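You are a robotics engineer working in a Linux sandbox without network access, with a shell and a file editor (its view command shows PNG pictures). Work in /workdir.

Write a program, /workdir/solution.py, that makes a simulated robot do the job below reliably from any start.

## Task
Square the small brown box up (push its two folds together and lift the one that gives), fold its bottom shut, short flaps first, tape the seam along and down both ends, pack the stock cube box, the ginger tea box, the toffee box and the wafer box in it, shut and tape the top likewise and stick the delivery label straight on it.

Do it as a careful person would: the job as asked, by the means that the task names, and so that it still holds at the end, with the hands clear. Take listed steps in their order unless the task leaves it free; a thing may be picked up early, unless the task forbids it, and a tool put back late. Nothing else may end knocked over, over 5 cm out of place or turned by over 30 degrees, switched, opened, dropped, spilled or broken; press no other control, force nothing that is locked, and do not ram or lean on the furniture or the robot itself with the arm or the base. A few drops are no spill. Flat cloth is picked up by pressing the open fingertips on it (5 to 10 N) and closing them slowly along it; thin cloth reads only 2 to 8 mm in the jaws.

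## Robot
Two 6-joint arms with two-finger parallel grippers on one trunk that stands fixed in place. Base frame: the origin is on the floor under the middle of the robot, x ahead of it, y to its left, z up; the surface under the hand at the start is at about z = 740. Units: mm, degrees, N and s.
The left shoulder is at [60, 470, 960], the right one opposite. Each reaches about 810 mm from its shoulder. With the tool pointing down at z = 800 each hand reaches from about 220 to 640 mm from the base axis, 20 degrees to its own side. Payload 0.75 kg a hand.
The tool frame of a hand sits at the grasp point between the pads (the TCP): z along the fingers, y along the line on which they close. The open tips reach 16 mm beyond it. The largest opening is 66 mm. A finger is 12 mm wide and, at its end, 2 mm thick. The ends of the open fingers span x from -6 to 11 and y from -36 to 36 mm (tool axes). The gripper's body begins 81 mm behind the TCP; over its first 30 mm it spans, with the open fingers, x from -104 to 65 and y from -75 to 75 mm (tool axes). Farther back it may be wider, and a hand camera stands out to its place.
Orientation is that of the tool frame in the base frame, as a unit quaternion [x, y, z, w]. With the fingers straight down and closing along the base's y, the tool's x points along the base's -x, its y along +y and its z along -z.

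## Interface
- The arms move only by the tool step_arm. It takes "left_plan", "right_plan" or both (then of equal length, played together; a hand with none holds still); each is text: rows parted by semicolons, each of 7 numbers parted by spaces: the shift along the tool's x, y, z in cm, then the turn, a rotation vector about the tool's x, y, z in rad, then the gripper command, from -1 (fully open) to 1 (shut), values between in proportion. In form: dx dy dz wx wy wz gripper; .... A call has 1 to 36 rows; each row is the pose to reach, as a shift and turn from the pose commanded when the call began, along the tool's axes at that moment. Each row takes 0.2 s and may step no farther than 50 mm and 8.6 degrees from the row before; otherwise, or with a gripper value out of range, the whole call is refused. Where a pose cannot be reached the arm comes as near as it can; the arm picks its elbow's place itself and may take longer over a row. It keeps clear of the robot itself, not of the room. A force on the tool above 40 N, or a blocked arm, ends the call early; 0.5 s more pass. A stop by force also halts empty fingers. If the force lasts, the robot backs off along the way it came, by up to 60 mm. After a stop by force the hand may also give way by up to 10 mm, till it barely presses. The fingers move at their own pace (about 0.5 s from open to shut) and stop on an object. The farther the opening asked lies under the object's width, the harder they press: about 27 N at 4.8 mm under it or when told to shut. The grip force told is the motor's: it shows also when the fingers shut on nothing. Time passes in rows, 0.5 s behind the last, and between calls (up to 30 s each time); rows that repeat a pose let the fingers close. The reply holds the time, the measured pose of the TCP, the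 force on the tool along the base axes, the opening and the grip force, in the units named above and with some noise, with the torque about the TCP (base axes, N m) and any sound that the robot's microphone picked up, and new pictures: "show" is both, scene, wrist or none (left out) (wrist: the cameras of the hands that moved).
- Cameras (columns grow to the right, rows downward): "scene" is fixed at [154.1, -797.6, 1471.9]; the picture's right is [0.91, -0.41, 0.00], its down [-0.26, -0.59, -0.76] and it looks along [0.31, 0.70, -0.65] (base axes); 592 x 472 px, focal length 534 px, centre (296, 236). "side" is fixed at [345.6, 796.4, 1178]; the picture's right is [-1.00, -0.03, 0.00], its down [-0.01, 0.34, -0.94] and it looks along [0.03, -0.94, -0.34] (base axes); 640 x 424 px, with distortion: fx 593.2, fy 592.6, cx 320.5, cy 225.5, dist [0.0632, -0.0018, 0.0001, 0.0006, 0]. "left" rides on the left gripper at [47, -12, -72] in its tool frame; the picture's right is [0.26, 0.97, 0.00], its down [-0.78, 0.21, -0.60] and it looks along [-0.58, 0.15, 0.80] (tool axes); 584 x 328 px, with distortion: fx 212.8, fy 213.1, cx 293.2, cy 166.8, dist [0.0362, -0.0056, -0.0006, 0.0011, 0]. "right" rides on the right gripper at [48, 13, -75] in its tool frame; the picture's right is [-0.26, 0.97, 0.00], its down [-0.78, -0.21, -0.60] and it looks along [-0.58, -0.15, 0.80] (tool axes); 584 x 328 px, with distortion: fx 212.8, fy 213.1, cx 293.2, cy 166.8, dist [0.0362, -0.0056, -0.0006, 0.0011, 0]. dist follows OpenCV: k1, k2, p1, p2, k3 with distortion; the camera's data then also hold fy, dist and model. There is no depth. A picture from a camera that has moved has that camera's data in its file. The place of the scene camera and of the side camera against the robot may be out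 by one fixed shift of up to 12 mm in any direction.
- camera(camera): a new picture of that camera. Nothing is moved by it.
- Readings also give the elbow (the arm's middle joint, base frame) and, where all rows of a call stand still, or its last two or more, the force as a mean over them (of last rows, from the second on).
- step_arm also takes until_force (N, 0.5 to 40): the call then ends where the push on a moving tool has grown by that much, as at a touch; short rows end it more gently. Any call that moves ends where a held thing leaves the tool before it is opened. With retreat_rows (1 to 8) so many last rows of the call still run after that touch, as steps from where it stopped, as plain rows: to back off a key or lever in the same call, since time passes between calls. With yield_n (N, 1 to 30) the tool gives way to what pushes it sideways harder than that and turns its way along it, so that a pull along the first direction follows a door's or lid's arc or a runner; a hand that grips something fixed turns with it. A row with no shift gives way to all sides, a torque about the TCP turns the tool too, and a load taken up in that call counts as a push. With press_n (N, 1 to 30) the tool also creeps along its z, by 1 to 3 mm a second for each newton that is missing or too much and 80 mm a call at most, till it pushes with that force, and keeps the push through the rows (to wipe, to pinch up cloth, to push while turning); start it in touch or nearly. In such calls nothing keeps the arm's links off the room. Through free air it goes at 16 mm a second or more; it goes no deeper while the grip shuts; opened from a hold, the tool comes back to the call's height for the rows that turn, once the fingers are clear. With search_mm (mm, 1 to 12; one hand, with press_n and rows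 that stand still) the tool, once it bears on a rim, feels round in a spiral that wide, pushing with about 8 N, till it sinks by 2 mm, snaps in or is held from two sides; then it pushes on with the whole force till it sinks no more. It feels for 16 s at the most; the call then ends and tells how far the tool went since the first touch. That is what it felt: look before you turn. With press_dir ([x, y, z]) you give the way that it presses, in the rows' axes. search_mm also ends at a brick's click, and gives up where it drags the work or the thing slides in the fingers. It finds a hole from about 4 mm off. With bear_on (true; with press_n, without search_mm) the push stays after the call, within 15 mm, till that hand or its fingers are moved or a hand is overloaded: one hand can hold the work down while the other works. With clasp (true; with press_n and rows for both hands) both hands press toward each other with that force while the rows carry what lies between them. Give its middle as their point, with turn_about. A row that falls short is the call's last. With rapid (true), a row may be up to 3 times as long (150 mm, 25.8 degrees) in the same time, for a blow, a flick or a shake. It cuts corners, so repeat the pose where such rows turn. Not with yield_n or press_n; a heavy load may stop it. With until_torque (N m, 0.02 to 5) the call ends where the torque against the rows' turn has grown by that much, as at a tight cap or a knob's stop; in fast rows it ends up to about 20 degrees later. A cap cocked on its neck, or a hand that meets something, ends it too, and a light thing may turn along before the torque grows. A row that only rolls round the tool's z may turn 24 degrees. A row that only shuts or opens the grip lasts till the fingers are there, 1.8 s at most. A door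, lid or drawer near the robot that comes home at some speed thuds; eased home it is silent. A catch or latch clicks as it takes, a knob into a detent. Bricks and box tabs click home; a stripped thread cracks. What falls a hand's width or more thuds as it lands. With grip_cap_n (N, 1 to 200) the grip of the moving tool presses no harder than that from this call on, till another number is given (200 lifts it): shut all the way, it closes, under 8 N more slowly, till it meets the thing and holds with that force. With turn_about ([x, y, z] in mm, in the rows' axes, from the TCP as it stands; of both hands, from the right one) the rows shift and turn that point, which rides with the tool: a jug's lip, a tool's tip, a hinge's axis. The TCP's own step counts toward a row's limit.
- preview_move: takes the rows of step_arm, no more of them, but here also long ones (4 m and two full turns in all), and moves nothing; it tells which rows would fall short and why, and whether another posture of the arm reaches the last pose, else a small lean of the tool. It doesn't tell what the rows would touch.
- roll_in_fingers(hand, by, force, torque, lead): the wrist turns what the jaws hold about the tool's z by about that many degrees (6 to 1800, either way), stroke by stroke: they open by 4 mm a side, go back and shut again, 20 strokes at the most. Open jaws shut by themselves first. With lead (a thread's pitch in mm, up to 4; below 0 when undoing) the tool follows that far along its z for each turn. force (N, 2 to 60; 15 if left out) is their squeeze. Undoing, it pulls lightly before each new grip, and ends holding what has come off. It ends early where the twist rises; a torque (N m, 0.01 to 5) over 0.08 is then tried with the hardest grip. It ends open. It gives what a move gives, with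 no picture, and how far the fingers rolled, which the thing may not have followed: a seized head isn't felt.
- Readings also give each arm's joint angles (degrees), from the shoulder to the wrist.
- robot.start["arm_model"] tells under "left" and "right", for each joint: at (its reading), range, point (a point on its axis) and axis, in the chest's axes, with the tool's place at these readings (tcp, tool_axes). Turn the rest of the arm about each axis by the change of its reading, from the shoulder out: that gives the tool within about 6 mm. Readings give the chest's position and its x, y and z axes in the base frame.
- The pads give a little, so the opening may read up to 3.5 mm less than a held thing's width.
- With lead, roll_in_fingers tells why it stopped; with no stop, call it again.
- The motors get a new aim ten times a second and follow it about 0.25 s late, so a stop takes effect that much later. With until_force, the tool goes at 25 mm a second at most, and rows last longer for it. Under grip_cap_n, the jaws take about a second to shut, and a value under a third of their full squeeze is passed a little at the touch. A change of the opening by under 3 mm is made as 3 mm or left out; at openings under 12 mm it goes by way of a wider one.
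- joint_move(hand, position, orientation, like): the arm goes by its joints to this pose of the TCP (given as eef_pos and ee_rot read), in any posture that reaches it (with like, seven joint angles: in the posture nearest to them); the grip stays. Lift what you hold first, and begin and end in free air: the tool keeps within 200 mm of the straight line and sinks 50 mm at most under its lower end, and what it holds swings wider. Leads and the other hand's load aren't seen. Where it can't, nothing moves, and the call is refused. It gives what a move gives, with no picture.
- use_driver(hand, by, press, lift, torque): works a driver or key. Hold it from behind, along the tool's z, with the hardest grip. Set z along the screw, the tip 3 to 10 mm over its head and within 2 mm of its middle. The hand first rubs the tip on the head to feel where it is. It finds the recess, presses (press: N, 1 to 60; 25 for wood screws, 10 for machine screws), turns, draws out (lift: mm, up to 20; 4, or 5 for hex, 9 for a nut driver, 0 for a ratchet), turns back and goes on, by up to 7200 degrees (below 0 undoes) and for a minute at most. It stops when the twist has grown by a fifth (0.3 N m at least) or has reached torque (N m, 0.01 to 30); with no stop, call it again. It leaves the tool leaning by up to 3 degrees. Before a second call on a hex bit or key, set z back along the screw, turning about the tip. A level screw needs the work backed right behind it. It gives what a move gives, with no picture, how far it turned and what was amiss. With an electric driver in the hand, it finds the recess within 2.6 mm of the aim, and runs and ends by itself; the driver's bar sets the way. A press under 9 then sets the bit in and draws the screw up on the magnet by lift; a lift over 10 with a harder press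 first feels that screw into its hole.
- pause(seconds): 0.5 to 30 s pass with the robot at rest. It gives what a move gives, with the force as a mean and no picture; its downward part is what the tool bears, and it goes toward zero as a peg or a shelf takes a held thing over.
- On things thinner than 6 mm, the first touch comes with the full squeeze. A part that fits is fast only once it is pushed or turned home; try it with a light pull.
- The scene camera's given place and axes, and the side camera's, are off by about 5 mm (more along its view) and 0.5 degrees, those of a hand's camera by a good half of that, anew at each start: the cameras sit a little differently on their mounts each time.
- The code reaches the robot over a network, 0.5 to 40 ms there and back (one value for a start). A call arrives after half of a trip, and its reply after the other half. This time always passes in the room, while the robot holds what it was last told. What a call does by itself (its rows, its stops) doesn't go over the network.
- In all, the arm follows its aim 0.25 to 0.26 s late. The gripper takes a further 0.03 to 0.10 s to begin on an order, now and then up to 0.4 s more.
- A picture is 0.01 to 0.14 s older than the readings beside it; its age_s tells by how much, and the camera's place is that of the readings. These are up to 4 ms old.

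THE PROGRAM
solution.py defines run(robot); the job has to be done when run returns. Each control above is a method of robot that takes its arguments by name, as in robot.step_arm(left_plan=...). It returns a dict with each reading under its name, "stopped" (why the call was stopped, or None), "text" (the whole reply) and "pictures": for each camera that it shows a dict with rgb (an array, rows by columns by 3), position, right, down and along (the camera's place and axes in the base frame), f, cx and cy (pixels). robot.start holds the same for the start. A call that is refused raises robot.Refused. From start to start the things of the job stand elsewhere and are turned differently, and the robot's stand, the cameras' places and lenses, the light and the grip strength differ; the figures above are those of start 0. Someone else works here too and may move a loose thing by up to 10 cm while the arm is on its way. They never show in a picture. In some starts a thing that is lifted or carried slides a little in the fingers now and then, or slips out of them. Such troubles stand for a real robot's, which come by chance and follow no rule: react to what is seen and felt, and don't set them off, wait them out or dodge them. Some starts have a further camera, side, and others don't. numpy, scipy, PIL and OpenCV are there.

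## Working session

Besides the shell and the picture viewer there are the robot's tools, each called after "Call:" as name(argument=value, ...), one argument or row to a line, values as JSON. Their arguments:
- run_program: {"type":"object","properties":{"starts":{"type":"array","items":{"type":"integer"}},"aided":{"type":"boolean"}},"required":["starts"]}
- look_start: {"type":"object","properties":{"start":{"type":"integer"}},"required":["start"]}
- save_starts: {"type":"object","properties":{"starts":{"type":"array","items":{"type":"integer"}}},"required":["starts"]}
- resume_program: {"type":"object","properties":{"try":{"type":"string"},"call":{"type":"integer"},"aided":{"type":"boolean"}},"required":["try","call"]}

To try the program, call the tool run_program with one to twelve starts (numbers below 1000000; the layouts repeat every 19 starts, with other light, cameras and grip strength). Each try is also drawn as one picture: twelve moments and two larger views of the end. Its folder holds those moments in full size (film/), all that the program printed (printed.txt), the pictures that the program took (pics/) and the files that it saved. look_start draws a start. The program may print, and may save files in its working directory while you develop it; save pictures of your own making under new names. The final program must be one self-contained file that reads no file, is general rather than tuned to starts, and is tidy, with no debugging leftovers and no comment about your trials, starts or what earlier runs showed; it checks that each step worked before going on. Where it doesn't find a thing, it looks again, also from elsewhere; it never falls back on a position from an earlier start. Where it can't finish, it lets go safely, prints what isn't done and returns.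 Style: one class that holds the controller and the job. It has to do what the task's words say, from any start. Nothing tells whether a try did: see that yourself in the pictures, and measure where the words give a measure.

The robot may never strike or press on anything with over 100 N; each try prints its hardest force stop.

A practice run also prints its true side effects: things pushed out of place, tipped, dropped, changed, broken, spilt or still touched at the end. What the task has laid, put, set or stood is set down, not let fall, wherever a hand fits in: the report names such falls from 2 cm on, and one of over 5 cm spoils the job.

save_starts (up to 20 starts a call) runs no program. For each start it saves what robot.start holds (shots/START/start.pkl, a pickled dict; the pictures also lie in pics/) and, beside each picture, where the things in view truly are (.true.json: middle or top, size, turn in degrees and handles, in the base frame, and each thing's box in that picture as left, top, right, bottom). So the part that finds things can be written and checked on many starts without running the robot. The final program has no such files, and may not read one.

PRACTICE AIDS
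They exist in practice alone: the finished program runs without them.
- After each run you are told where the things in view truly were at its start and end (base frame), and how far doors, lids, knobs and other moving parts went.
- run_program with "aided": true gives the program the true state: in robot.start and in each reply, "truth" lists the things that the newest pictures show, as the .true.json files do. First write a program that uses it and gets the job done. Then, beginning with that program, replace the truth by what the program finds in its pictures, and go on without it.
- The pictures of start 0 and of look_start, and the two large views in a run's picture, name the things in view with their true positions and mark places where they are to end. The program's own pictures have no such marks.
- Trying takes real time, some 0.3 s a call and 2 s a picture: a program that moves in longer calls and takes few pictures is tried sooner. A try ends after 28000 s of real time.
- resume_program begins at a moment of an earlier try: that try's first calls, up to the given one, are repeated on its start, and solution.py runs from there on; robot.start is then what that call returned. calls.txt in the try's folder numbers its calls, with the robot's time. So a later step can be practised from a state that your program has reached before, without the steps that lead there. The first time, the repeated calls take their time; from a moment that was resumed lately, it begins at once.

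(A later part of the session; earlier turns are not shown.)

Call:
run_program(
  starts=[222,46,56,228,229,230,231,232,233,234],
  aided=true,
)

```text
start 222: the program ran to its end; ended at 1699 s after 600 calls; force stops 0; side effects: none; picture: runs/097_start222/film.png
truly, at the start (base frame, mm): small brown box middle [414.0, -236.0, 742.0], turned -106.0 degrees; stock cube box middle [299.0, -31.0, 755.0], turned -13.0 degrees; small brown box inside top [371.0, -224.0, 818.0], turned -106.0 degrees; ginger tea box middle [273.0, 90.0, 760.0], turned 53.0 degrees; toffee box middle [449.0, -19.0, 756.0], turned 66.0 degrees; wafer box middle [518.0, 146.0, 759.0], turned -11.0 degrees; delivery label middle [596.0, 19.0, 815.0], turned -91.0 degrees; small brown box back bottom flap middle [287.0, -355.0, 751.0], turned to 0.0 degrees (shut 90.0, open 0.0); small brown box front bottom flap middle [328.0, -211.0, 742.0], turned to 0.0 degrees (shut 90.0, open 0.0); small brown box back wall middle [372.0, -380.0, 751.0], turned to 178.0 degrees (shut 90.0, open 0.0); small brown box left bottom flap middle [342.0, -179.0, 748.0], turned to 0.0 degrees (shut 90.0, open 0.0); small brown box left wall middle [424.0, -202.0, 748.0], turned to 2.0 degrees (shut 90.0, open 0.0); small brown box right bottom flap middle [281.0, -390.0, 744.0], turned to -0.0 degrees (shut 90.0, open 0.0); small brown box right wall middle [362.0, -414.0, 744.0], turned to 2.0 degrees (shut 90.0, open 0.0); small brown box back top flap middle [457.0, -405.0, 751.0], turned to 0.0 degrees (shut 90.0, open 0.0); small brown box front top flap middle [499.0, -261.0, 742.0], turned to 0.0 degrees (shut 90.0, open 0.0)
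truly, at the end (base frame, mm): small brown box middle [379.0, -65.0, 792.0], turned -31.0 degrees; stock cube box middle [318.0, -65.0, 762.0], turned -31.0 degrees; small brown box inside top [340.0, -131.0, 748.0], turned -31.0 degrees; ginger tea box middle [358.0, -195.0, 767.0], turned -30.0 degrees; toffee box middle [277.0, -142.0, 763.0], turned 148.0 degrees; wafer box middle [400.0, -120.0, 766.0], turned -31.0 degrees; delivery label middle [337.0, -141.0, 845.0], turned -119.0 degrees; small brown box back top flap middle [321.0, -165.0, 843.0], turned to 90.2 degrees (shut 90.0, open 0.0); small brown box back wall middle [301.0, -198.0, 792.0], turned to 90.4 degrees (shut 90.0, open 0.0); small brown box right top flap middle [404.0, -169.0, 839.0], turned to 89.9 degrees (shut 90.0, open 0.0); red tape gun middle [401.0, -658.0, 769.0], turned 21.0 degrees; small brown box right wall middle [436.0, -189.0, 792.0], turned to 89.6 degrees (shut 90.0, open 0.0); small brown box front top flap middle [359.0, -98.0, 843.0], turned to 90.3 degrees (shut 90.0, open 0.0); small brown box left top flap middle [277.0, -94.0, 839.0], turned to 89.9 degrees (shut 90.0, open 0.0)
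truly, parts that move: small brown box back bottom flap turns from 90 (shut) to 0 (open) degrees: 0 at the start, -10.4 to 90.3 on the way, 90 at the end; small brown box front bottom flap turns from 90 (shut) to 0 (open) degrees: 0 at the start, -1.5 to 90.3 on the way, 90 at the end; small brown box back wall turns from 90 (shut) to 0 (open) degrees: 178 at the start, 89 to 178 on the way, 90.4 at the end; small brown box left bottom flap turns from 90 (shut) to 0 (open) degrees: 0 at the start, 0 to 127.3 on the way, 89.7 at the end; small brown box left wall turns from 90 (shut) to 0 (open) degrees: 2 at the start, 2 to 91 on the way, 89.6 at the end; small brown box right bottom flap turns from 90 (shut) to 0 (open) degrees: -0 at the start, -0 to 115.7 on the way, 89.7 at the end; small brown box right wall turns from 90 (shut) to 0 (open) degrees: 2 at the start, 2 to 91 on the way, 89.6 at the end; small brown box back top flap turns from 90 (shut) to 0 (open) degrees: 0 at the start, -25.7 to 90.3 on the way, 90.2 at the end
Could not shut and tape its bottom: the tape was not cut.
Could not shut and tape the top: the long flap has jammed on a short one.
The box is packed, taped and labelled.

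start 46: the program ran to its end; ended at 1430 s after 522 calls; force stops 0; side effects: none; picture: runs/097_start46/film.png
truly, at the start (base frame, mm): small brown box middle [414.0, -150.0, 742.0], turned -74.0 degrees; stock cube box middle [296.0, 34.0, 755.0], turned 16.0 degrees; small brown box inside top [371.0, -163.0, 818.0], turned -74.0 degrees; ginger tea box middle [241.0, 159.0, 760.0], turned -3.0 degrees; toffee box middle [415.0, 35.0, 756.0], turned -84.0 degrees; wafer box middle [404.0, 218.0, 759.0], turned 154.0 degrees; delivery label middle [540.0, 58.0, 815.0], turned -55.0 degrees; small brown box back bottom flap middle [371.0, -319.0, 751.0], turned to 0.0 degrees (shut 90.0, open 0.0); small brown box back wall middle [456.0, -294.0, 751.0], turned to 178.0 degrees (shut 90.0, open 0.0); small brown box front bottom flap middle [328.0, -175.0, 742.0], turned to 0.0 degrees (shut 90.0, open 0.0); small brown box left bottom flap middle [322.0, -140.0, 748.0], turned to 0.0 degrees (shut 90.0, open 0.0); small brown box left wall middle [404.0, -116.0, 748.0], turned to 2.0 degrees (shut 90.0, open 0.0); small brown box right bottom flap middle [384.0, -351.0, 744.0], turned to -0.0 degrees (shut 90.0, open 0.0); small brown box right wall middle [466.0, -328.0, 744.0], turned to 2.0 degrees (shut 90.0, open 0.0); small brown box back top flap middle [541.0, -269.0, 751.0], turned to 0.0 degrees (shut 90.0, open 0.0); label feeder middle [561.0, 73.0, 777.0], turned -55.0 degrees
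truly, at the end (base frame, mm): small brown box middle [311.0, -144.0, 792.0], turned -1.0 degrees; stock cube box middle [260.0, -175.0, 762.0], turned -1.0 degrees; small brown box inside top [310.0, -220.0, 748.0], turned -1.0 degrees; ginger tea box middle [359.0, -264.0, 767.0], turned -178.0 degrees; toffee box middle [263.0, -260.0, 763.0], turned 180.0 degrees; wafer box middle [362.0, -183.0, 766.0], turned -178.0 degrees; delivery label middle [308.0, -204.0, 845.0], turned -90.0 degrees; small brown box back top flap middle [309.0, -259.0, 843.0], turned to 90.2 degrees (shut 90.0, open 0.0); small brown box back wall middle [309.0, -297.0, 792.0], turned to 90.2 degrees (shut 90.0, open 0.0); small brown box left top flap middle [236.0, -219.0, 839.0], turned to 90.0 degrees (shut 90.0, open 0.0); small brown box right top flap middle [383.0, -222.0, 839.0], turned to 90.0 degrees (shut 90.0, open 0.0); red tape gun middle [435.0, -528.0, 769.0], turned -1.0 degrees; small brown box front top flap middle [310.0, -182.0, 843.0], turned to 90.3 degrees (shut 90.0, open 0.0); small brown box left wall middle [198.0, -219.0, 792.0], turned to 89.8 degrees (shut 90.0, open 0.0); small brown box right wall middle [422.0, -222.0, 792.0], turned to 89.8 degrees (shut 90.0, open 0.0); small brown box back bottom flap middle [309.0, -259.0, 742.0], turned to 90.0 degrees (shut 90.0, open 0.0)
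truly, parts that move: small brown box back bottom flap turns from 90 (shut) to 0 (open) degrees: 0 at the start, -11.4 to 90.3 on the way, 90 at the end; small brown box back wall turns from 90 (shut) to 0 (open) degrees: 178 at the start, 90.1 to 178 on the way, 90.2 at the end; small brown box front bottom flap turns from 90 (shut) to 0 (open) degrees: 0 at the start, -1.4 to 90.3 on the way, 90 at the end; small brown box left bottom flap turns from 90 (shut) to 0 (open) degrees: 0 at the start, 0 to 127.7 on the way, 89.7 at the end; small brown box left wall turns from 90 (shut) to 0 (open) degrees: 2 at the start, 2 to 89.9 on the way, 89.8 at the end; small brown box right bottom flap turns from 90 (shut) to 0 (open) degrees: -0 at the start, -0 to 125.3 on the way, 89.7 at the end; small brown box right wall turns from 90 (shut) to 0 (open) degrees: 2 at the start, 2 to 89.9 on the way, 89.8 at the end; small brown box back top flap turns from 90 (shut) to 0 (open) degrees: 0 at the start, -24.2 to 90.3 on the way, 90.2 at the end
The box is packed, taped and labelled.

start 56: the program ran to its end; ended at 1322 s after 464 calls; force stops 0; side effects: none; picture: runs/097_start56/film.png
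truly, at the start (base frame, mm): small brown box middle [397.0, -169.0, 742.0], turned -91.0 degrees; stock cube box middle [330.0, 8.0, 755.0], turned -89.0 degrees; small brown box inside top [353.0, -168.0, 818.0], turned -91.0 degrees; ginger tea box middle [351.0, 223.0, 760.0], turned -37.0 degrees; toffee box middle [477.0, 22.0, 756.0], turned 29.0 degrees; wafer box middle [470.0, 142.0, 759.0], turned 71.0 degrees; delivery label middle [614.0, 124.0, 815.0], turned -114.0 degrees; small brown box left bottom flap middle [313.0, -132.0, 748.0], turned to 0.0 degrees (shut 90.0, open 0.0); small brown box front bottom flap middle [309.0, -167.0, 742.0], turned to 0.0 degrees (shut 90.0, open 0.0); small brown box left wall middle [398.0, -134.0, 748.0], turned to 2.0 degrees (shut 90.0, open 0.0); small brown box back bottom flap middle [305.0, -317.0, 751.0], turned to 0.0 degrees (shut 90.0, open 0.0); small brown box left top flap middle [483.0, -136.0, 748.0], turned to 0.0 degrees (shut 90.0, open 0.0); small brown box back wall middle [394.0, -319.0, 751.0], turned to 178.0 degrees (shut 90.0, open 0.0); small brown box front top flap middle [486.0, -171.0, 742.0], turned to 0.0 degrees (shut 90.0, open 0.0); small brown box right bottom flap middle [309.0, -353.0, 744.0], turned to -0.0 degrees (shut 90.0, open 0.0); small brown box right wall middle [394.0, -355.0, 744.0], turned to 2.0 degrees (shut 90.0, open 0.0)
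truly, at the end (base frame, mm): small brown box middle [407.0, -55.0, 792.0], turned -36.0 degrees; stock cube box middle [346.0, -52.0, 762.0], turned -38.0 degrees; small brown box inside top [362.0, -117.0, 748.0], turned -36.0 degrees; ginger tea box middle [383.0, -183.0, 767.0], turned -34.0 degrees; toffee box middle [300.0, -120.0, 763.0], turned 145.0 degrees; wafer box middle [429.0, -115.0, 766.0], turned 143.0 degrees; delivery label middle [361.0, -120.0, 845.0], turned -126.0 degrees; red tape gun middle [465.0, -560.0, 769.0], turned 30.0 degrees; small brown box back top flap middle [340.0, -149.0, 843.0], turned to 90.2 degrees (shut 90.0, open 0.0); small brown box back wall middle [317.0, -180.0, 792.0], turned to 90.3 degrees (shut 90.0, open 0.0); small brown box right top flap middle [422.0, -161.0, 839.0], turned to 90.0 degrees (shut 90.0, open 0.0); small brown box right wall middle [453.0, -183.0, 792.0], turned to 89.7 degrees (shut 90.0, open 0.0); small brown box front top flap middle [385.0, -86.0, 843.0], turned to 90.3 degrees (shut 90.0, open 0.0)
truly, parts that move: small brown box left bottom flap turns from 90 (shut) to 0 (open) degrees: 0 at the start, 0 to 123.6 on the way, 89.7 at the end; small brown box front bottom flap turns from 90 (shut) to 0 (open) degrees: 0 at the start, -1.5 to 90.3 on the way, 90 at the end; small brown box left wall turns from 90 (shut) to 0 (open) degrees: 2 at the start, 2 to 90.6 on the way, 89.7 at the end; small brown box back bottom flap turns from 90 (shut) to 0 (open) degrees: 0 at the start, -10.9 to 90.3 on the way, 90 at the end; small brown box left top flap turns from 90 (shut) to 0 (open) degrees: 0 at the start, 0 to 121.2 on the way, 90 at the end; small brown box back wall turns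 from 90 (shut) to 0 (open) degrees: 178 at the start, 89.4 to 178 on the way, 90.3 at the end; small brown box front top flap turns from 90 (shut) to 0 (open) degrees: 0 at the start, -24.4 to 90.3 on the way, 90.3 at the end; small brown box right bottom flap turns from 90 (shut) to 0 (open) degrees: -0 at the start, -0 to 122.8 on the way, 89.7 at the end
The box is packed, taped and labelled.

start 228: the program ran to its end; ended at 1381 s after 509 calls; force stops 0; side effects: none; picture: runs/097_start228/film.png
truly, at the start (base frame, mm): small brown box middle [446.0, -216.0, 742.0], turned -52.0 degrees; stock cube box middle [340.0, 80.0, 755.0], turned -7.0 degrees; small brown box inside top [411.0, -243.0, 818.0], turned -52.0 degrees; ginger tea box middle [362.0, 188.0, 760.0], turned -79.0 degrees; toffee box middle [470.0, 8.0, 756.0], turned 137.0 degrees; wafer box middle [443.0, 196.0, 759.0], turned -95.0 degrees; delivery label middle [559.0, 233.0, 815.0], turned -60.0 degrees; small brown box left bottom flap middle [357.0, -240.0, 748.0], turned to 0.0 degrees (shut 90.0, open 0.0); small brown box left wall middle [425.0, -188.0, 748.0], turned to 2.0 degrees (shut 90.0, open 0.0); small brown box front bottom flap middle [376.0, -270.0, 742.0], turned to 0.0 degrees (shut 90.0, open 0.0); small brown box left top flap middle [492.0, -136.0, 748.0], turned to 0.0 degrees (shut 90.0, open 0.0); small brown box front top flap middle [516.0, -161.0, 742.0], turned to 0.0 degrees (shut 90.0, open 0.0); small brown box back bottom flap middle [468.0, -389.0, 751.0], turned to 0.0 degrees (shut 90.0, open 0.0); small brown box back wall middle [538.0, -334.0, 751.0], turned to 178.0 degrees (shut 90.0, open 0.0); small brown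 box back top flap middle [608.0, -280.0, 751.0], turned to 0.0 degrees (shut 90.0, open 0.0); label feeder middle [582.0, 246.0, 777.0], turned -60.0 degrees
truly, at the end (base frame, mm): small brown box middle [416.0, -62.0, 792.0], turned -32.0 degrees; stock cube box middle [355.0, -64.0, 762.0], turned 151.0 degrees; small brown box inside top [376.0, -127.0, 748.0], turned -32.0 degrees; ginger tea box middle [445.0, -115.0, 767.0], turned -29.0 degrees; toffee box middle [309.0, -134.0, 763.0], turned -30.0 degrees; wafer box middle [395.0, -186.0, 766.0], turned 146.0 degrees; delivery label middle [374.0, -127.0, 845.0], turned -122.0 degrees; small brown box back top flap middle [356.0, -160.0, 843.0], turned to 90.2 degrees (shut 90.0, open 0.0); small brown box back wall middle [335.0, -193.0, 792.0], turned to 90.1 degrees (shut 90.0, open 0.0); small brown box right top flap middle [438.0, -166.0, 839.0], turned to 90.0 degrees (shut 90.0, open 0.0); red tape gun middle [493.0, -570.0, 769.0], turned 16.0 degrees; small brown box left top flap middle [313.0, -89.0, 839.0], turned to 90.0 degrees (shut 90.0, open 0.0); small brown box front top flap middle [396.0, -94.0, 843.0], turned to 90.3 degrees (shut 90.0, open 0.0)
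truly, parts that move: small brown box left bottom flap turns from 90 (shut) to 0 (open) degrees: 0 at the start, 0 to 125.5 on the way, 89.7 at the end; small brown box left wall turns from 90 (shut) to 0 (open) degrees: 2 at the start, 2 to 89.9 on the way, 89.9 at the end; small brown box front bottom flap turns from 90 (shut) to 0 (open) degrees: 0 at the start, -1.5 to 90.3 on the way, 90 at the end; small brown box left top flap turns from 90 (shut) to 0 (open) degrees: 0 at the start, 0 to 124.7 on the way, 90 at the end; small brown box front top flap turns from 90 (shut) to 0 (open) degrees: 0 at the start, -24.8 to 90.3 on the way, 90.3 at the end; small brown box back bottom flap turns from 90 (shut) to 0 (open) degrees: 0 at the start, -10.4 to 90.3 on the way, 90 at the end; small brown box back wall turns from 90 (shut) to 0 (open) degrees: 178 at the start, 90.1 to 178 on the way, 90.1 at the end; small brown box back top flap turns from 90 (shut) to 0 (open) degrees: 0 at the start, -24.9 to 90.3 on the way, 90.2 at the end
Could not shut and tape the top: the tape has gaps.
The box is packed, taped and labelled.

start 229: the program ran to its end; ended at 1364 s after 481 calls; force stops 0; side effects: none; picture: runs/097_start229/film.png
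truly, at the start (base frame, mm): small brown box middle [368.0, -128.0, 742.0], turned -64.0 degrees; stock cube box middle [301.0, 81.0, 755.0], turned 11.0 degrees; small brown box inside top [327.0, -147.0, 818.0], turned -64.0 degrees; ginger tea box middle [289.0, 215.0, 760.0], turned 27.0 degrees; toffee box middle [429.0, 60.0, 756.0], turned 164.0 degrees; wafer box middle [425.0, 203.0, 759.0], turned 168.0 degrees; delivery label middle [573.0, 167.0, 815.0], turned -78.0 degrees; small brown box left wall middle [352.0, -96.0, 748.0], turned to 2.0 degrees (shut 90.0, open 0.0); small brown box left bottom flap middle [276.0, -133.0, 748.0], turned to 0.0 degrees (shut 90.0, open 0.0); small brown box front bottom flap middle [288.0, -166.0, 742.0], turned to 0.0 degrees (shut 90.0, open 0.0); small brown box left top flap middle [429.0, -60.0, 748.0], turned to 0.0 degrees (shut 90.0, open 0.0); small brown box front top flap middle [448.0, -90.0, 742.0], turned to 0.0 degrees (shut 90.0, open 0.0); small brown box back wall middle [432.0, -263.0, 751.0], turned to 178.0 degrees (shut 90.0, open 0.0); small brown box back bottom flap middle [352.0, -302.0, 751.0], turned to 0.0 degrees (shut 90.0, open 0.0); small brown box back top flap middle [513.0, -225.0, 751.0], turned to 0.0 degrees (shut 90.0, open 0.0); small brown box right wall middle [448.0, -295.0, 744.0], turned to 2.0 degrees (shut 90.0, open 0.0)
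truly, at the end (base frame, mm): small brown box middle [378.0, -43.0, 792.0], turned -28.0 degrees; stock cube box middle [307.0, -51.0, 762.0], turned 152.0 degrees; small brown box inside top [341.0, -111.0, 748.0], turned -28.0 degrees; ginger tea box middle [365.0, -174.0, 767.0], turned 153.0 degrees; toffee box middle [277.0, -124.0, 763.0], turned 152.0 degrees; wafer box middle [407.0, -105.0, 766.0], turned -28.0 degrees; delivery label middle [337.0, -112.0, 845.0], turned -119.0 degrees; red tape gun middle [452.0, -519.0, 769.0], turned 25.0 degrees; small brown box back top flap middle [323.0, -145.0, 843.0], turned to 90.2 degrees (shut 90.0, open 0.0); small brown box back wall middle [304.0, -178.0, 792.0], turned to 90.1 degrees (shut 90.0, open 0.0); small brown box right top flap middle [406.0, -146.0, 839.0], turned to 89.9 degrees (shut 90.0, open 0.0); small brown box right wall middle [439.0, -164.0, 792.0], turned to 89.9 degrees (shut 90.0, open 0.0); small brown box left top flap middle [276.0, -76.0, 839.0], turned to 89.9 degrees (shut 90.0, open 0.0); small brown box front top flap middle [359.0, -77.0, 843.0], turned to 90.3 degrees (shut 90.0, open 0.0)
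truly, parts that move: small brown box left wall turns from 90 (shut) to 0 (open) degrees: 2 at the start, 2 to 93.8 on the way, 89.9 at the end; small brown box left bottom flap turns from 90 (shut) to 0 (open) degrees: 0 at the start, 0 to 125.1 on the way, 89.7 at the end; small brown box front bottom flap turns from 90 (shut) to 0 (open) degrees: 0 at the start, -1.5 to 90 on the way, 90 at the end; small brown box left top flap turns from 90 (shut) to 0 (open) degrees: 0 at the start, 0 to 118.7 on the way, 89.9 at the end; small brown box front top flap turns from 90 (shut) to 0 (open) degrees: 0 at the start, -20.8 to 90.3 on the way, 90.3 at the end; small brown box back wall turns from 90 (shut) to 0 (open) degrees: 178 at the start, 86.2 to 178 on the way, 90.1 at the end; small brown box back bottom flap turns from 90 (shut) to 0 (open) degrees: 0 at the start, -8.7 to 90.3 on the way, 90 at the end; small brown box back top flap turns from 90 (shut) to 0 (open) degrees: 0 at the start, -24.1 to 90.3 on the way, 90.2 at the end
The box is packed, taped and labelled.

start 230: the program ran to its end; ended at 1475 s after 547 calls; force stops 0; side effects: none; picture: runs/097_start230/film.png
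truly, at the start (base frame, mm): small brown box middle [386.0, -202.0, 742.0], turned -112.0 degrees; stock cube box middle [398.0, -22.0, 755.0], turned -160.0 degrees; small brown box inside top [344.0, -186.0, 818.0], turned -112.0 degrees; ginger tea box middle [384.0, 144.0, 760.0], turned -175.0 degrees; toffee box middle [347.0, 271.0, 756.0], turned 96.0 degrees; wafer box middle [610.0, -57.0, 759.0], turned -71.0 degrees; delivery label middle [572.0, 95.0, 815.0], turned -84.0 degrees; small brown box left wall middle [399.0, -170.0, 748.0], turned to 2.0 degrees (shut 90.0, open 0.0); small brown box left top flap middle [478.0, -201.0, 748.0], turned to 0.0 degrees (shut 90.0, open 0.0); small brown box front top flap middle [468.0, -235.0, 742.0], turned to 0.0 degrees (shut 90.0, open 0.0); small brown box back wall middle [330.0, -341.0, 751.0], turned to 178.0 degrees (shut 90.0, open 0.0); small brown box back top flap middle [412.0, -374.0, 751.0], turned to 0.0 degrees (shut 90.0, open 0.0); small brown box left bottom flap middle [320.0, -138.0, 748.0], turned to 0.0 degrees (shut 90.0, open 0.0); small brown box front bottom flap middle [303.0, -169.0, 742.0], turned to 0.0 degrees (shut 90.0, open 0.0); small brown box back bottom flap middle [247.0, -308.0, 751.0], turned to 0.0 degrees (shut 90.0, open 0.0); label feeder middle [598.0, 97.0, 777.0], turned -84.0 degrees
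truly, at the end (base frame, mm): small brown box middle [396.0, -52.0, 792.0], turned -35.0 degrees; stock cube box middle [334.0, -50.0, 762.0], turned 144.0 degrees; small brown box inside top [353.0, -115.0, 748.0], turned -35.0 degrees; ginger tea box middle [429.0, -110.0, 767.0], turned 144.0 degrees; toffee box middle [287.0, -120.0, 763.0], turned -35.0 degrees; wafer box middle [379.0, -179.0, 766.0], turned 144.0 degrees; delivery label middle [354.0, -115.0, 845.0], turned -125.0 degrees; red tape gun middle [406.0, -599.0, 769.0], turned 3.0 degrees; small brown box back top flap middle [331.0, -148.0, 843.0], turned to 90.2 degrees (shut 90.0, open 0.0); small brown box back wall middle [309.0, -179.0, 792.0], turned to 90.2 degrees (shut 90.0, open 0.0); small brown box right top flap middle [413.0, -158.0, 839.0], turned to 90.0 degrees (shut 90.0, open 0.0); small brown box right wall middle [445.0, -179.0, 792.0], turned to 89.8 degrees (shut 90.0, open 0.0)
truly, parts that move: small brown box left wall turns from 90 (shut) to 0 (open) degrees: 2 at the start, 2 to 91.6 on the way, 89.8 at the end; small brown box left top flap turns from 90 (shut) to 0 (open) degrees: 0 at the start, 0 to 118.2 on the way, 90 at the end; small brown box front top flap turns from 90 (shut) to 0 (open) degrees: 0 at the start, -24.3 to 90.3 on the way, 90.3 at the end; small brown box back wall turns from 90 (shut) to 0 (open) degrees: 178 at the start, 88.4 to 178 on the way, 90.2 at the end; small brown box back top flap turns from 90 (shut) to 0 (open) degrees: 0 at the start, -24.8 to 90.3 on the way, 90.2 at the end; small brown box left bottom flap turns from 90 (shut) to 0 (open) degrees: 0 at the start, 0 to 119.7 on the way, 89.7 at the end; small brown box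 front bottom flap turns from 90 (shut) to 0 (open) degrees: 0 at the start, -1.5 to 90.3 on the way, 90 at the end; small brown box back bottom flap turns from 90 (shut) to 0 (open) degrees: 0 at the start, -9.3 to 90.3 on the way, 90 at the end
Could not square the box: the wafer box has tipped over.
Could not square the box: the wafer box has tipped over.
The box is packed, taped and labelled.

start 231: the program ran to its end; ended at 1407 s after 480 calls; force stops 0; side effects: none; picture: runs/097_start231/film.png
truly, at the start (base frame, mm): small brown box middle [356.0, -117.0, 742.0], turned -97.0 degrees; stock cube box middle [529.0, 57.0, 755.0], turned 93.0 degrees; small brown box inside top [312.0, -111.0, 818.0], turned -97.0 degrees; ginger tea box middle [285.0, 196.0, 760.0], turned 4.0 degrees; toffee box middle [396.0, 128.0, 756.0], turned -12.0 degrees; wafer box middle [391.0, 269.0, 759.0], turned -67.0 degrees; delivery label middle [520.0, 202.0, 815.0], turned -76.0 degrees; label feeder middle [545.0, 208.0, 777.0], turned -76.0 degrees; small brown box left wall middle [361.0, -82.0, 748.0], turned to 2.0 degrees (shut 90.0, open 0.0); small brown box left bottom flap middle [277.0, -71.0, 748.0], turned to 0.0 degrees (shut 90.0, open 0.0); small brown box front bottom flap middle [268.0, -106.0, 742.0], turned to 0.0 degrees (shut 90.0, open 0.0); small brown box left top flap middle [445.0, -93.0, 748.0], turned to 0.0 degrees (shut 90.0, open 0.0); small brown box back wall middle [337.0, -266.0, 751.0], turned to 178.0 degrees (shut 90.0, open 0.0); small brown box front top flap middle [444.0, -128.0, 742.0], turned to 0.0 degrees (shut 90.0, open 0.0); small brown box back bottom flap middle [249.0, -254.0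, 751.0], turned to 0.0 degrees (shut 90.0, open 0.0); small brown box back top flap middle [425.0, -277.0, 751.0], turned to 0.0 degrees (shut 90.0, open 0.0)
truly, at the end (base frame, mm): small brown box middle [401.0, -55.0, 792.0], turned -34.0 degrees; stock cube box middle [337.0, -56.0, 762.0], turned 146.0 degrees; small brown box inside top [359.0, -119.0, 748.0], turned -34.0 degrees; ginger tea box middle [381.0, -189.0, 767.0], turned 147.0 degrees; toffee box middle [293.0, -124.0, 763.0], turned -34.0 degrees; wafer box middle [421.0, -117.0, 766.0], turned -33.0 degrees; delivery label middle [357.0, -120.0, 845.0], turned -125.0 degrees; red tape gun middle [422.0, -510.0, 769.0], turned 18.0 degrees; small brown box back top flap middle [338.0, -152.0, 843.0], turned to 90.2 degrees (shut 90.0, open 0.0); small brown box back wall middle [317.0, -183.0, 792.0], turned to 90.2 degrees (shut 90.0, open 0.0); small brown box right top flap middle [421.0, -160.0, 839.0], turned to 90.0 degrees (shut 90.0, open 0.0); small brown box right wall middle [452.0, -181.0, 792.0], turned to 89.8 degrees (shut 90.0, open 0.0)
truly, parts that move: small brown box left wall turns from 90 (shut) to 0 (open) degrees: 2 at the start, 2 to 91.7 on the way, 89.8 at the end; small brown box left bottom flap turns from 90 (shut) to 0 (open) degrees: 0 at the start, 0 to 124.6 on the way, 89.7 at the end; small brown box front bottom flap turns from 90 (shut) to 0 (open) degrees: 0 at the start, -1.5 to 90.3 on the way, 90 at the end; small brown box left top flap turns from 90 (shut) to 0 (open) degrees: 0 at the start, 0 to 120.8 on the way, 90 at the end; small brown box back wall turns from 90 (shut) to 0 (open) degrees: 178 at the start, 88.3 to 178 on the way, 90.2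 at the end; small brown box front top flap turns from 90 (shut) to 0 (open) degrees: 0 at the start, -24 to 90.3 on the way, 90.3 at the end; small brown box back bottom flap turns from 90 (shut) to 0 (open) degrees: 0 at the start, -11 to 90.3 on the way, 90 at the end; small brown box back top flap turns from 90 (shut) to 0 (open) degrees: 0 at the start, -25.2 to 90.3 on the way, 90.2 at the end
The box is packed, taped and labelled.

start 232: the program ran to its end; ended at 1335 s after 481 calls; force stops 0; side effects: none; picture: runs/097_start232/film.png
truly, at the start (base frame, mm): small brown box middle [401.0, -155.0, 742.0], turned -88.0 degrees; stock cube box middle [257.0, 144.0, 755.0], turned -22.0 degrees; small brown box inside top [356.0, -157.0, 818.0], turned -88.0 degrees; ginger tea box middle [259.0, 260.0, 760.0], turned 14.0 degrees; toffee box middle [431.0, 61.0, 756.0], turned 32.0 degrees; wafer box middle [412.0, 203.0, 759.0], turned -18.0 degrees; delivery label middle [546.0, 126.0, 815.0], turned -71.0 degrees; small brown box left bottom flap middle [314.0, -124.0, 748.0], turned to 0.0 degrees (shut 90.0, open 0.0); small brown box front bottom flap middle [312.0, -159.0, 742.0], turned to 0.0 degrees (shut 90.0, open 0.0); small brown box left wall middle [399.0, -120.0, 748.0], turned to 2.0 degrees (shut 90.0, open 0.0); small brown box back bottom flap middle [318.0, -309.0, 751.0], turned to 0.0 degrees (shut 90.0, open 0.0); small brown box back wall middle [407.0, -305.0, 751.0], turned to 178.0 degrees (shut 90.0, open 0.0); small brown box left top flap middle [484.0, -117.0, 748.0], turned to 0.0 degrees (shut 90.0, open 0.0); small brown box front top flap middle [490.0, -152.0, 742.0], turned to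 0.0 degrees (shut 90.0, open 0.0); small brown box right bottom flap middle [323.0, -344.0, 744.0], turned to -0.0 degrees (shut 90.0, open 0.0); small brown box back top flap middle [496.0, -302.0, 751.0], turned to 0.0 degrees (shut 90.0, open 0.0)
truly, at the end (base frame, mm): small brown box middle [383.0, -60.0, 792.0], turned -37.0 degrees; stock cube box middle [321.0, -59.0, 762.0], turned -36.0 degrees; small brown box inside top [337.0, -122.0, 748.0], turned -37.0 degrees; ginger tea box middle [408.0, -117.0, 767.0], turned -39.0 degrees; toffee box middle [270.0, -126.0, 763.0], turned 144.0 degrees; wafer box middle [356.0, -186.0, 766.0], turned -39.0 degrees; delivery label middle [335.0, -119.0, 845.0], turned -127.0 degrees; red tape gun middle [419.0, -495.0, 769.0], turned 0.0 degrees; small brown box back top flap middle [314.0, -153.0, 843.0], turned to 90.2 degrees (shut 90.0, open 0.0); small brown box right top flap middle [396.0, -166.0, 839.0], turned to 90.0 degrees (shut 90.0, open 0.0); small brown box back wall middle [291.0, -183.0, 792.0], turned to 90.3 degrees (shut 90.0, open 0.0); small brown box right wall middle [426.0, -189.0, 792.0], turned to 89.7 degrees (shut 90.0, open 0.0); small brown box front top flap middle [360.0, -91.0, 843.0], turned to 90.3 degrees (shut 90.0, open 0.0)
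truly, parts that move: small brown box left bottom flap turns from 90 (shut) to 0 (open) degrees: 0 at the start, 0 to 121.7 on the way, 89.7 at the end; small brown box front bottom flap turns from 90 (shut) to 0 (open) degrees: 0 at the start, -1.5 to 90.3 on the way, 90 at the end; small brown box left wall turns from 90 (shut) to 0 (open) degrees: 2 at the start, 2 to 90.7 on the way, 89.7 at the end; small brown box back bottom flap turns from 90 (shut) to 0 (open) degrees: 0 at the start, -10.7 to 90.3 on the way, 90 at the end; small brown box back wall turns from 90 (shut) to 0 (open) degrees: 178 at the start, 89.3 to 178 on the way, 90.3 at the end; small brown box left top flap turns from 90 (shut) to 0 (open) degrees: 0 at the start, 0 to 122.1 on the way, 90 at the end; small brown box front top flap turns from 90 (shut) to 0 (open) degrees: 0 at the start, -24 to 90.3 on the way, 90.3 at the end; small brown box right bottom flap turns from 90 (shut) to 0 (open) degrees: -0 at the start, -0 to 121.6 on the way, 89.7 at the end
The box is packed, taped and labelled.

start 233: the program ran to its end; ended at 1379 s after 490 calls; force stops 0; side effects: none; picture: runs/097_start233/film.png
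truly, at the start (base frame, mm): small brown box middle [322.0, -156.0, 742.0], turned -75.0 degrees; stock cube box middle [264.0, 54.0, 755.0], turned -14.0 degrees; small brown box inside top [279.0, -168.0, 818.0], turned -75.0 degrees; ginger tea box middle [252.0, 188.0, 760.0], turned -7.0 degrees; toffee box middle [401.0, 119.0, 756.0], turned 4.0 degrees; wafer box middle [391.0, 267.0, 759.0], turned -93.0 degrees; delivery label middle [526.0, 86.0, 815.0], turned -72.0 degrees; small brown box back wall middle [361.0, -300.0, 751.0], turned to 178.0 degrees (shut 90.0, open 0.0); small brown box back top flap middle [447.0, -277.0, 751.0], turned to 0.0 degrees (shut 90.0, open 0.0); small brown box left wall middle [313.0, -122.0, 748.0], turned to 2.0 degrees (shut 90.0, open 0.0); small brown box back bottom flap middle [276.0, -324.0, 751.0], turned to 0.0 degrees (shut 90.0, open 0.0); small brown box right wall middle [371.0, -334.0, 744.0], turned to 2.0 degrees (shut 90.0, open 0.0); small brown box front top flap middle [408.0, -132.0, 742.0], turned to 0.0 degrees (shut 90.0, open 0.0); small brown box left top flap middle [395.0, -100.0, 748.0], turned to 0.0 degrees (shut 90.0, open 0.0); small brown box front bottom flap middle [236.0, -179.0, 742.0], turned to 0.0 degrees (shut 90.0, open 0.0); small brown box right top flap middle [453.0, -312.0, 744.0], turned to -0.0 degrees (shut 90.0, open 0.0)
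truly, at the end (base frame, mm): small brown box middle [398.0, -59.0, 792.0], turned -33.0 degrees; stock cube box middle [335.0, -60.0, 762.0], turned -33.0 degrees; small brown box inside top [356.0, -124.0, 748.0], turned -33.0 degrees; ginger tea box middle [425.0, -115.0, 767.0], turned 146.0 degrees; toffee box middle [292.0, -131.0, 763.0], turned -32.0 degrees; wafer box middle [381.0, -187.0, 766.0], turned -33.0 degrees; delivery label middle [354.0, -123.0, 845.0], turned -123.0 degrees; red tape gun middle [371.0, -547.0, 769.0], turned -1.0 degrees; small brown box back top flap middle [336.0, -157.0, 843.0], turned to 90.2 degrees (shut 90.0, open 0.0); small brown box back wall middle [315.0, -189.0, 792.0], turned to 90.2 degrees (shut 90.0, open 0.0); small brown box right top flap middle [418.0, -164.0, 839.0], turned to 90.0 degrees (shut 90.0, open 0.0); small brown box right wall middle [451.0, -185.0, 792.0], turned to 89.8 degrees (shut 90.0, open 0.0); small brown box front top flap middle [377.0, -92.0, 843.0], turned to 90.3 degrees (shut 90.0, open 0.0); small brown box left top flap middle [294.0, -84.0, 839.0], turned to 90.0 degrees (shut 90.0, open 0.0)
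truly, parts that move: small brown box back wall turns from 90 (shut) to 0 (open) degrees: 178 at the start, 89.5 to 178 on the way, 90.2 at the end; small brown box back top flap turns from 90 (shut) to 0 (open) degrees: 0 at the start, -25.2 to 90.3 on the way, 90.2 at the end; small brown box left wall turns from 90 (shut) to 0 (open) degrees: 2 at the start, 2 to 90.5 on the way, 89.8 at the end; small brown box back bottom flap turns from 90 (shut) to 0 (open) degrees: 0 at the start, -10.2 to 90.3 on the way, 90 at the end; small brown box right wall turns from 90 (shut) to 0 (open) degrees: 2 at the start, 2 to 90.5 on the way, 89.8 at the end; small brown box front top flap turns from 90 (shut) to 0 (open) degrees: 0 at the start, -25 to 90.3 on the way, 90.3 at the end; small brown box left top flap turns from 90 (shut) to 0 (open) degrees: 0 at the start, 0 to 120.5 on the way, 90 at the end; small brown box front bottom flap turns from 90 (shut) to 0 (open) degrees: 0 at the start, -1.5 to 90.3 on the way, 90 at the end
The box is packed, taped and labelled.

start 234: the program ran to its end; ended at 933 s after 374 calls; force stops 0; side effects: none; picture: runs/097_start234/film.png
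truly, at the start (base frame, mm): small brown box middle [357.0, -196.0, 742.0], turned -115.0 degrees; stock cube box middle [252.0, 14.0, 755.0], turned 0.0 degrees; small brown box inside top [316.0, -177.0, 818.0], turned -115.0 degrees; ginger tea box middle [346.0, 243.0, 760.0], turned 15.0 degrees; toffee box middle [355.0, -10.0, 756.0], turned -8.0 degrees; wafer box middle [325.0, 135.0, 759.0], turned 126.0 degrees; delivery label middle [493.0, 44.0, 815.0], turned -73.0 degrees; small brown box back top flap middle [374.0, -369.0, 751.0], turned to 0.0 degrees (shut 90.0, open 0.0); small brown box front top flap middle [437.0, -233.0, 742.0], turned to 0.0 degrees (shut 90.0, open 0.0); small brown box left top flap middle [448.0, -200.0, 748.0], turned to 0.0 degrees (shut 90.0, open 0.0); small brown box back wall middle [293.0, -332.0, 751.0], turned to 178.0 degrees (shut 90.0, open 0.0); label feeder middle [518.0, 51.0, 777.0], turned -73.0 degrees; small brown box left wall middle [371.0, -164.0, 748.0], turned to 2.0 degrees (shut 90.0, open 0.0); leaflet middle [728.0, -222.0, 873.0], turned -97.0 degrees; red tape gun middle [394.0, -575.0, 769.0], turned 27.0 degrees; small brown box left bottom flap middle [294.0, -128.0, 748.0], turned to 0.0 degrees (shut 90.0, open 0.0)
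truly, at the end (base frame, mm): small brown box middle [368.0, -45.0, 866.0], turned 142.0 degrees; stock cube box middle [438.0, 166.0, 755.0], turned 105.0 degrees; small brown box inside top [321.0, -105.0, 911.0], turned 142.0 degrees; ginger tea box middle [346.0, 243.0, 760.0], turned 15.0 degrees; toffee box middle [482.0, 278.0, 756.0], turned 60.0 degrees; wafer box middle [325.0, 135.0, 759.0], turned 126.0 degrees; delivery label middle [493.0, 44.0, 815.0], turned -73.0 degrees; red tape gun middle [455.0, -450.0, 788.0], turned 33.0 degrees; small brown box back bottom flap middle [296.0, -135.0, 917.0], turned to 90.3 degrees (shut 90.0, open 0.0); small brown box left bottom flap middle [379.0, -151.0, 913.0], turned to 90.0 degrees (shut 90.0, open 0.0); small brown box back wall middle [273.0, -165.0, 866.0], turned to 90.3 degrees (shut 90.0, open 0.0); small brown box left wall middle [408.0, -174.0, 866.0], turned to 89.7 degrees (shut 90.0, open 0.0); small brown box front bottom flap middle [345.0, -75.0, 917.0], turned to 90.3 degrees (shut 90.0, open 0.0); small brown box back top flap middle [273.0, -165.0, 778.0], turned to 0.3 degrees (shut 90.0, open 0.0); small brown box right bottom flap middle [263.0, -60.0, 913.0], turned to 90.0 degrees (shut 90.0, open 0.0); small brown box left top flap middle [408.0, -174.0, 782.0], turned to 0.1 degrees (shut 90.0, open 0.0)
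truly, parts that move: small brown box back top flap turns from 90 (shut) to 0 (open) degrees: 0 at the start, -1.9 to 3.4 on the way, 0.3 at the end; small brown box front top flap turns from 90 (shut) to 0 (open) degrees: 0 at the start, -1.8 to 1.7 on the way, 1.1 at the end; small brown box left top flap turns from 90 (shut) to 0 (open) degrees: 0 at the start, 0 to 0.1 on the way, 0.1 at the end; small brown box back wall turns from 90 (shut) to 0 (open) degrees: 178 at the start, 89 to 178 on the way, 90.3 at the end; small brown box left wall turns from 90 (shut) to 0 (open) degrees: 2 at the start, 2 to 91 on the way, 89.7 at the end; small brown box left bottom flap turns from 90 (shut) to 0 (open) degrees: 0 at the start, 0 to 122.6 on the way, 90 at the end; small brown box back bottom flap turns from 90 (shut) to 0 (open) degrees: 0 at the start, -9.3 to 90.3 on the way, 90.3 at the end; small brown box front bottom flap turns from 90 (shut) to 0 (open) degrees: 0 at the start, -1.5 to 90.3 on the way, 90.3 at the end
Could not shut and tape its bottom: the roller has caught on the box.
Could not let go: a move was stopped in row 36 (right hand): the held thing left the tool; the commanded pose is now the measured one.
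Could not shut and tape its bottom: the tape gun is not to be seen.
Could not shut and tape its bottom: the tape gun is not to be seen.
Could not shut and tape its bottom: the tape gun is not to be seen.
Could not shut and tape its bottom: the tape gun is not to be seen.
Not done: shut and tape its bottom, turn it over, pack 1 of the goods, pack 2 of the goods, pack 3 of the goods, pack 4 of the goods, shut and tape the top, stick the label on, clear the hands.
```

```bash
cd /workdir && cp bak/final092.py solution.py; for s in 234 222 228; do echo "=== $s"; n=$(grep -m1 "TROUBLE" runs/097_start$s/log.txt | awk '{print $2}'); ./lg 097_start$s $((n-42)) $((n+12)) | cut -c1-190 | grep -v "^fit" | grep -E "roll|TROUBLE|>|SAW|TAPED|let_go|put|GUN|seat"; done
```

```text
=== 234
SAW inverted [331 -116 -37 2 85 42 85 -1] error [11 -2 1]
SAW inverted [332 -112 -39 1 90 91 90 93] error [11 -3 0]
SAW tape gun [404 -577 28 0] error [10 -2 1]
SAW tape gun [404 -578 27 0] error [10 -3 0]
184 tape/roll:2107 R [575 -303 947] e[1 -1 -4] F[0 0 -2] w21.8 phi 150 t90 roller [124 -5 22] fk [136 -1 14] box [-11 -4 0]
185 roll_on/roll:2107 R [564 -299 948] e[7 -12 -3] F[11 -5 -5] w21.9 phi 148 t90 roller [116 -6 16] fk [126 1 13] box [-11 -4 0]
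> 185 heard: rip
186 roll_on/roll:2107 R [569 -302 962] e[4 -8 -5] F[3 -3 -8] w22.1 phi 154 t91 roller [115 -6 49] fk [125 0 47] box [-11 -4 0]
> 186 heard: rip
187 tape/roll:2107 R [486 -230 1103] e[3 -1 -7] F[5 1 -4] w22.1 phi 108 t89 roller [95 -7 76] fk [106 -1 73] box [-11 -4 0]
189 land/roll:2107 R [421 -185 1138] e[9 -13 40] F[12 -5 21] w24.2 btf 3 ftf -2 small [367 -52 866] y141 t90 phi 105 t91 roller [14 -7 66] fk [69 15 93] box [-11 -8 0]
> 189 heard: rip, snap, rip
190 land/roll:2107 R [421 -185 1136] e[9 -13 39] F[12 -4 22] w24.2 small [368 -50 866] y141 t90 box [-11 -6 0]
191 land/roll:2107 R [421 -184 1135] e[9 -13 38] F[11 -5 20] w24.2 box [-11 -6 0]
TROUBLE 191 shut and tape its bottom RuntimeError('the roller has caught on the box') ['seal:2208', 'tape:2156', 'land:2135']
193 let_go:2317 L [313 -63 1002] e[-2 -2 -6] F[1 -2 -2] red t [388 -169 1044] y137 t90
> 193 heard: rip
194 let_go:2317 R [385 -214 1167] e[3 1 -9] F[1 0 -7] w21.8 red t [374 -217 1084] y132 t91
> 195 heard: snap
> 197 stopped in row 36 (right hand): the held thing left the tool
TROUBLE 199 let go RuntimeError('a move was stopped in row 36 (right hand): the held thing left the tool
201 let_go/jaws:2311 R [383 -644 911] e[0 0 1] F[0 -1 -1] w65.8 g0
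=== 222
173 tape/roll:2107 R [600 -266 946] e[-3 -1 -8] F[-4 0 -2] w21.8 phi 151 t89 roller [133 -8 19] fk [132 -3 12] box [-8 9 0]
174 roll_on/roll:2107 R [585 -260 949] e[1 -6 -5] F[8 -2 -6] w21.8 phi 150 t90 roller [117 -8 19] fk [117 -2 11] box [-8 9 0]
> 174 heard: rip
175 roll_on/roll:2107 R [585 -261 965] e[1 -6 -5] F[1 0 -6] w21.8 phi 158 t90 roller [113 -8 59] fk [110 -2 52] box [-8 9 0]
> 175 heard: rip
176 tape/roll:2107 R [500 -205 1106] e[-1 0 -7] F[5 0 -4] w21.8 phi 110 t89 roller [101 -7 77] fk [102 -1 74] box [-8 9 0]
178 land/roll:2107 R [421 -160 1109] e[0 -1 9] F[4 1 4] w21.8 fbf 90 small [374 -41 866] y146 t90 phi 97 t90 roller [49 -6 66] fk [52 5 61] box [-8 6 0]
> 178 heard: rip, rip
180 tape/roll:2107 R [295 -85 1108] e[1 -2 8] F[1 2 0] w21.8 phi 97 t90 roller [-98 -6 66] fk [-95 4 60] box [-8 6 0]
> 180 heard: rip, rip, rip
181 tape/roll:2107 R [128 8 1074] e[-3 0 -2] F[1 -3 -4] w21.8 phi 47 t90 roller [-135 -10 55] fk [-130 -1 57] box [-8 6 0]
182 tape/roll:2107 R [69 48 971] e[-1 0 -1] F[2 -3 -1] w21.8 phi 7 t90 roller [-130 -7 57] fk [-130 1 60] box [-8 7 0]
184 roll_on/roll:2107 R [86 40 971] e[-3 1 6] F[-2 4 -1] w21.9 phi 4 t90 roller [-109 -5 63] fk [-110 2 64] box [-8 7 0]
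185 roll_on/roll:2107 R [94 34 943] e[-4 1 6] F[-2 1 5] w23.6 phi -4 t89 roller [-96 -7 62] fk [-99 2 40] box [-8 7 0]
186 roll_on/roll:2107 R [64 51 962] e[-3 0 -3] F[-1 1 -6] w21.9 phi 7 t89 roller [-137 -12 47] fk [-136 1 49] box [-8 7 0]
187 roll_on/roll:2107 R [78 40 965] e[-13 3 0] F[-8 8 -7] w21.9 small [371 -52 866] y153 t90 phi 10 t91 roller [-125 -28 40] fk [-119 1 48] box [4 -5 0]
188 roll_on/roll:2107 R [80 37 938] e[-12 1 0] F[-6 3 -2] w21.9 phi 12 t90 roller [-124 -31 8] fk [-118 0 14] box [4 -5 0]
189 roll_on/roll:2107 R [67 52 960] e[0 0 -5] F[0 -1 -7] w21.9 phi 9 t91 roller [-141 -31 38] fk [-134 -1 46] box [4 -5 0]
> 189 heard: snap
190 roll_on/roll:2107 R [79 37 965] e[-15 2 0] F[-10 8 -6] w21.9 phi 10 t91 roller [-124 -33 40] fk [-117 1 47] box [4 -5 0]
191 roll_on/roll:2107 R [88 34 937] e[-9 1 -1] F[-5 3 -2] w22.1 small [370 -54 866] y154 t90 phi 12 t90 roller [-123 -46 7] fk [-110 0 14] box [6 -7 0]
192 seal/tape/cut/<genexpr>/roll:2107 R [169 -14 1037] e[-3 0 -4] F[-1 6 -5] w22.1 phi 60 t79 roller [-132 -58 10] fk [-114 -2 2] box [6 -7 0]
193 seal/tape/cut/<genexpr>/roll:2107 R [170 -16 1039] e[-5 0 -2] F[-4 6 -6] w22.3 phi 60 t79 roller [-130 -55 11] fk [-113 -3 3] box [6 -7 0]
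194 seal/tape/cut/<genexpr>/roll:2107 R [172 -16 1042] e[-7 2 1] F[-5 6 -4] w22.3 phi 61 t79 roller [-131 -51 12] fk [-113 0 5] box [6 -6 0]
195 tape/roll:2107 R [139 5 1081] e[0 0 -5] F[0 0 -7] w22.3 phi 62 t79 roller [-171 -50 51] fk [-152 -1 44] box [6 -6 0]
201 put_back/put:1438 R [354 -666 766] e[-4 -4 0] F[-1 -1 8] w21.9 red t [393 -666 769] y-20 t0
202 put/settle:1439 R [357 -665 766] e[-1 -2 0] F[-1 -4 7] w21.9 red t [395 -664 769] y-20 t0
203 put_back/put:1440 R [367 -693 766] e[-4 -3 0] F[-2 3 1] w21.8 red t [394 -665 769] y20 t0
204 put/jaws:1442 R [366 -693 766] e[-4 -2 0] F[0 1 2] w43.9 g0
205 put_back/put:1443 R [367 -691 874] e[-3 -1 -2] F[-1 1 -2] w43.9
TROUBLE 205 shut and tape its bottom RuntimeError('the tape was not cut') ['seal:2208', 'tape:2170']
SAW inverted [332 -129 -23 2 90 91 90 90] error [-3 -4 3]
TAPED 1 True
TAPED 0 True
=== 228
433 tape/roll:2107 R [634 -291 872] e[-4 -1 -7] F[-6 0 -2] w21.8 phi 150 t89 roller [135 3 14] fk [132 -3 11] box [4 2 0]
434 roll_on/roll:2107 R [623 -290 877] e[5 -12 -2] F[14 -4 -7] w21.8 phi 146 t90 roller [130 0 8] fk [125 -2 10] box [3 2 0]
> 434 heard: rip
435 roll_on/roll:2107 R [630 -293 888] e[4 -11 -7] F[4 -2 -7] w21.8 phi 153 t90 roller [130 -1 39] fk [125 -2 43] box [3 2 0]
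> 435 heard: rip
436 tape/roll:2107 R [538 -224 1033] e[0 2 -8] F[5 1 -5] w21.8 phi 108 t88 roller [107 4 73] fk [102 1 74] box [3 2 0]
> 436 heard: rip
438 land/roll:2107 R [461 -177 1040] e[1 0 13] F[5 0 4] w21.8 phi 95 t90 roller [54 9 66] fk [55 7 64] box [3 2 0]
> 438 heard: rip, rip
440 tape/roll:2107 R [337 -97 1039] e[2 1 12] F[4 1 4] w21.8 phi 95 t90 roller [-94 10 65] fk [-95 10 64] box [3 2 0]
> 440 heard: rip, rip, rip, rip
441 tape/roll:2107 R [171 -11 1003] e[1 0 -5] F[0 -4 -3] w21.8 phi 46 t91 roller [-127 -2 53] fk [-127 -1 54] box [3 2 0]
442 tape/roll:2107 R [124 52 914] e[0 1 -4] F[1 -4 -2] w21.8 phi 12 t77 roller [-131 -1 50] fk [-131 -1 55] box [3 2 0]
444 roll_on/roll:2107 R [130 44 907] e[-12 4 -2] F[-8 7 -6] w21.8 phi 13 t77 roller [-124 1 40] fk [-123 0 44] box [3 2 0]
> 444 heard: rip
445 roll_on/roll:2107 R [140 46 890] e[-9 3 -2] F[-4 -1 -2] w21.8 phi 19 t75 roller [-124 2 8] fk [-123 0 12] box [3 2 0]
> 445 heard: rip
446 seal/tape/cut/<genexpr>/roll:2107 R [204 -24 967] e[-6 5 -2] F[-3 7 -5] w21.8 phi 59 t91 roller [-130 5 -3] fk [-125 2 1] box [3 2 0]
> 446 heard: snap, rip, snap
447 tape/roll:2107 R [179 -8 1007] e[1 0 -7] F[0 -1 -7] w21.8 phi 58 t90 roller [-156 1 40] fk [-152 0 42] box [3 2 0]
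453 put_back/put:1438 R [442 -588 765] e[-3 -1 -1] F[2 -2 -3] w21.8 red t [493 -570 769] y-4 t0
454 put/settle:1439 R [442 -588 765] e[-2 0 -1] F[4 -1 -4] w21.8
455 put_back/put:1440 R [449 -603 765] e[-3 -2 -1] F[-4 1 -1] w21.8 red t [493 -570 769] y16 t0
456 put/jaws:1442 R [449 -603 764] e[-3 -2 -2] F[-4 1 2] w43.7 g0
457 put_back/put:1443 R [448 -602 873] e[-4 -1 -3] F[0 0 -3] w43.7
TAPED 1 True
TAPED 0 False
TROUBLE 465 shut and tape the top RuntimeError('the tape has gaps') ['seal:2210']
SAW upright [371 -130 -32 0 90 92 90 93] error [-5 -2 0]
TAPED 1 True
TAPED 0 True
```

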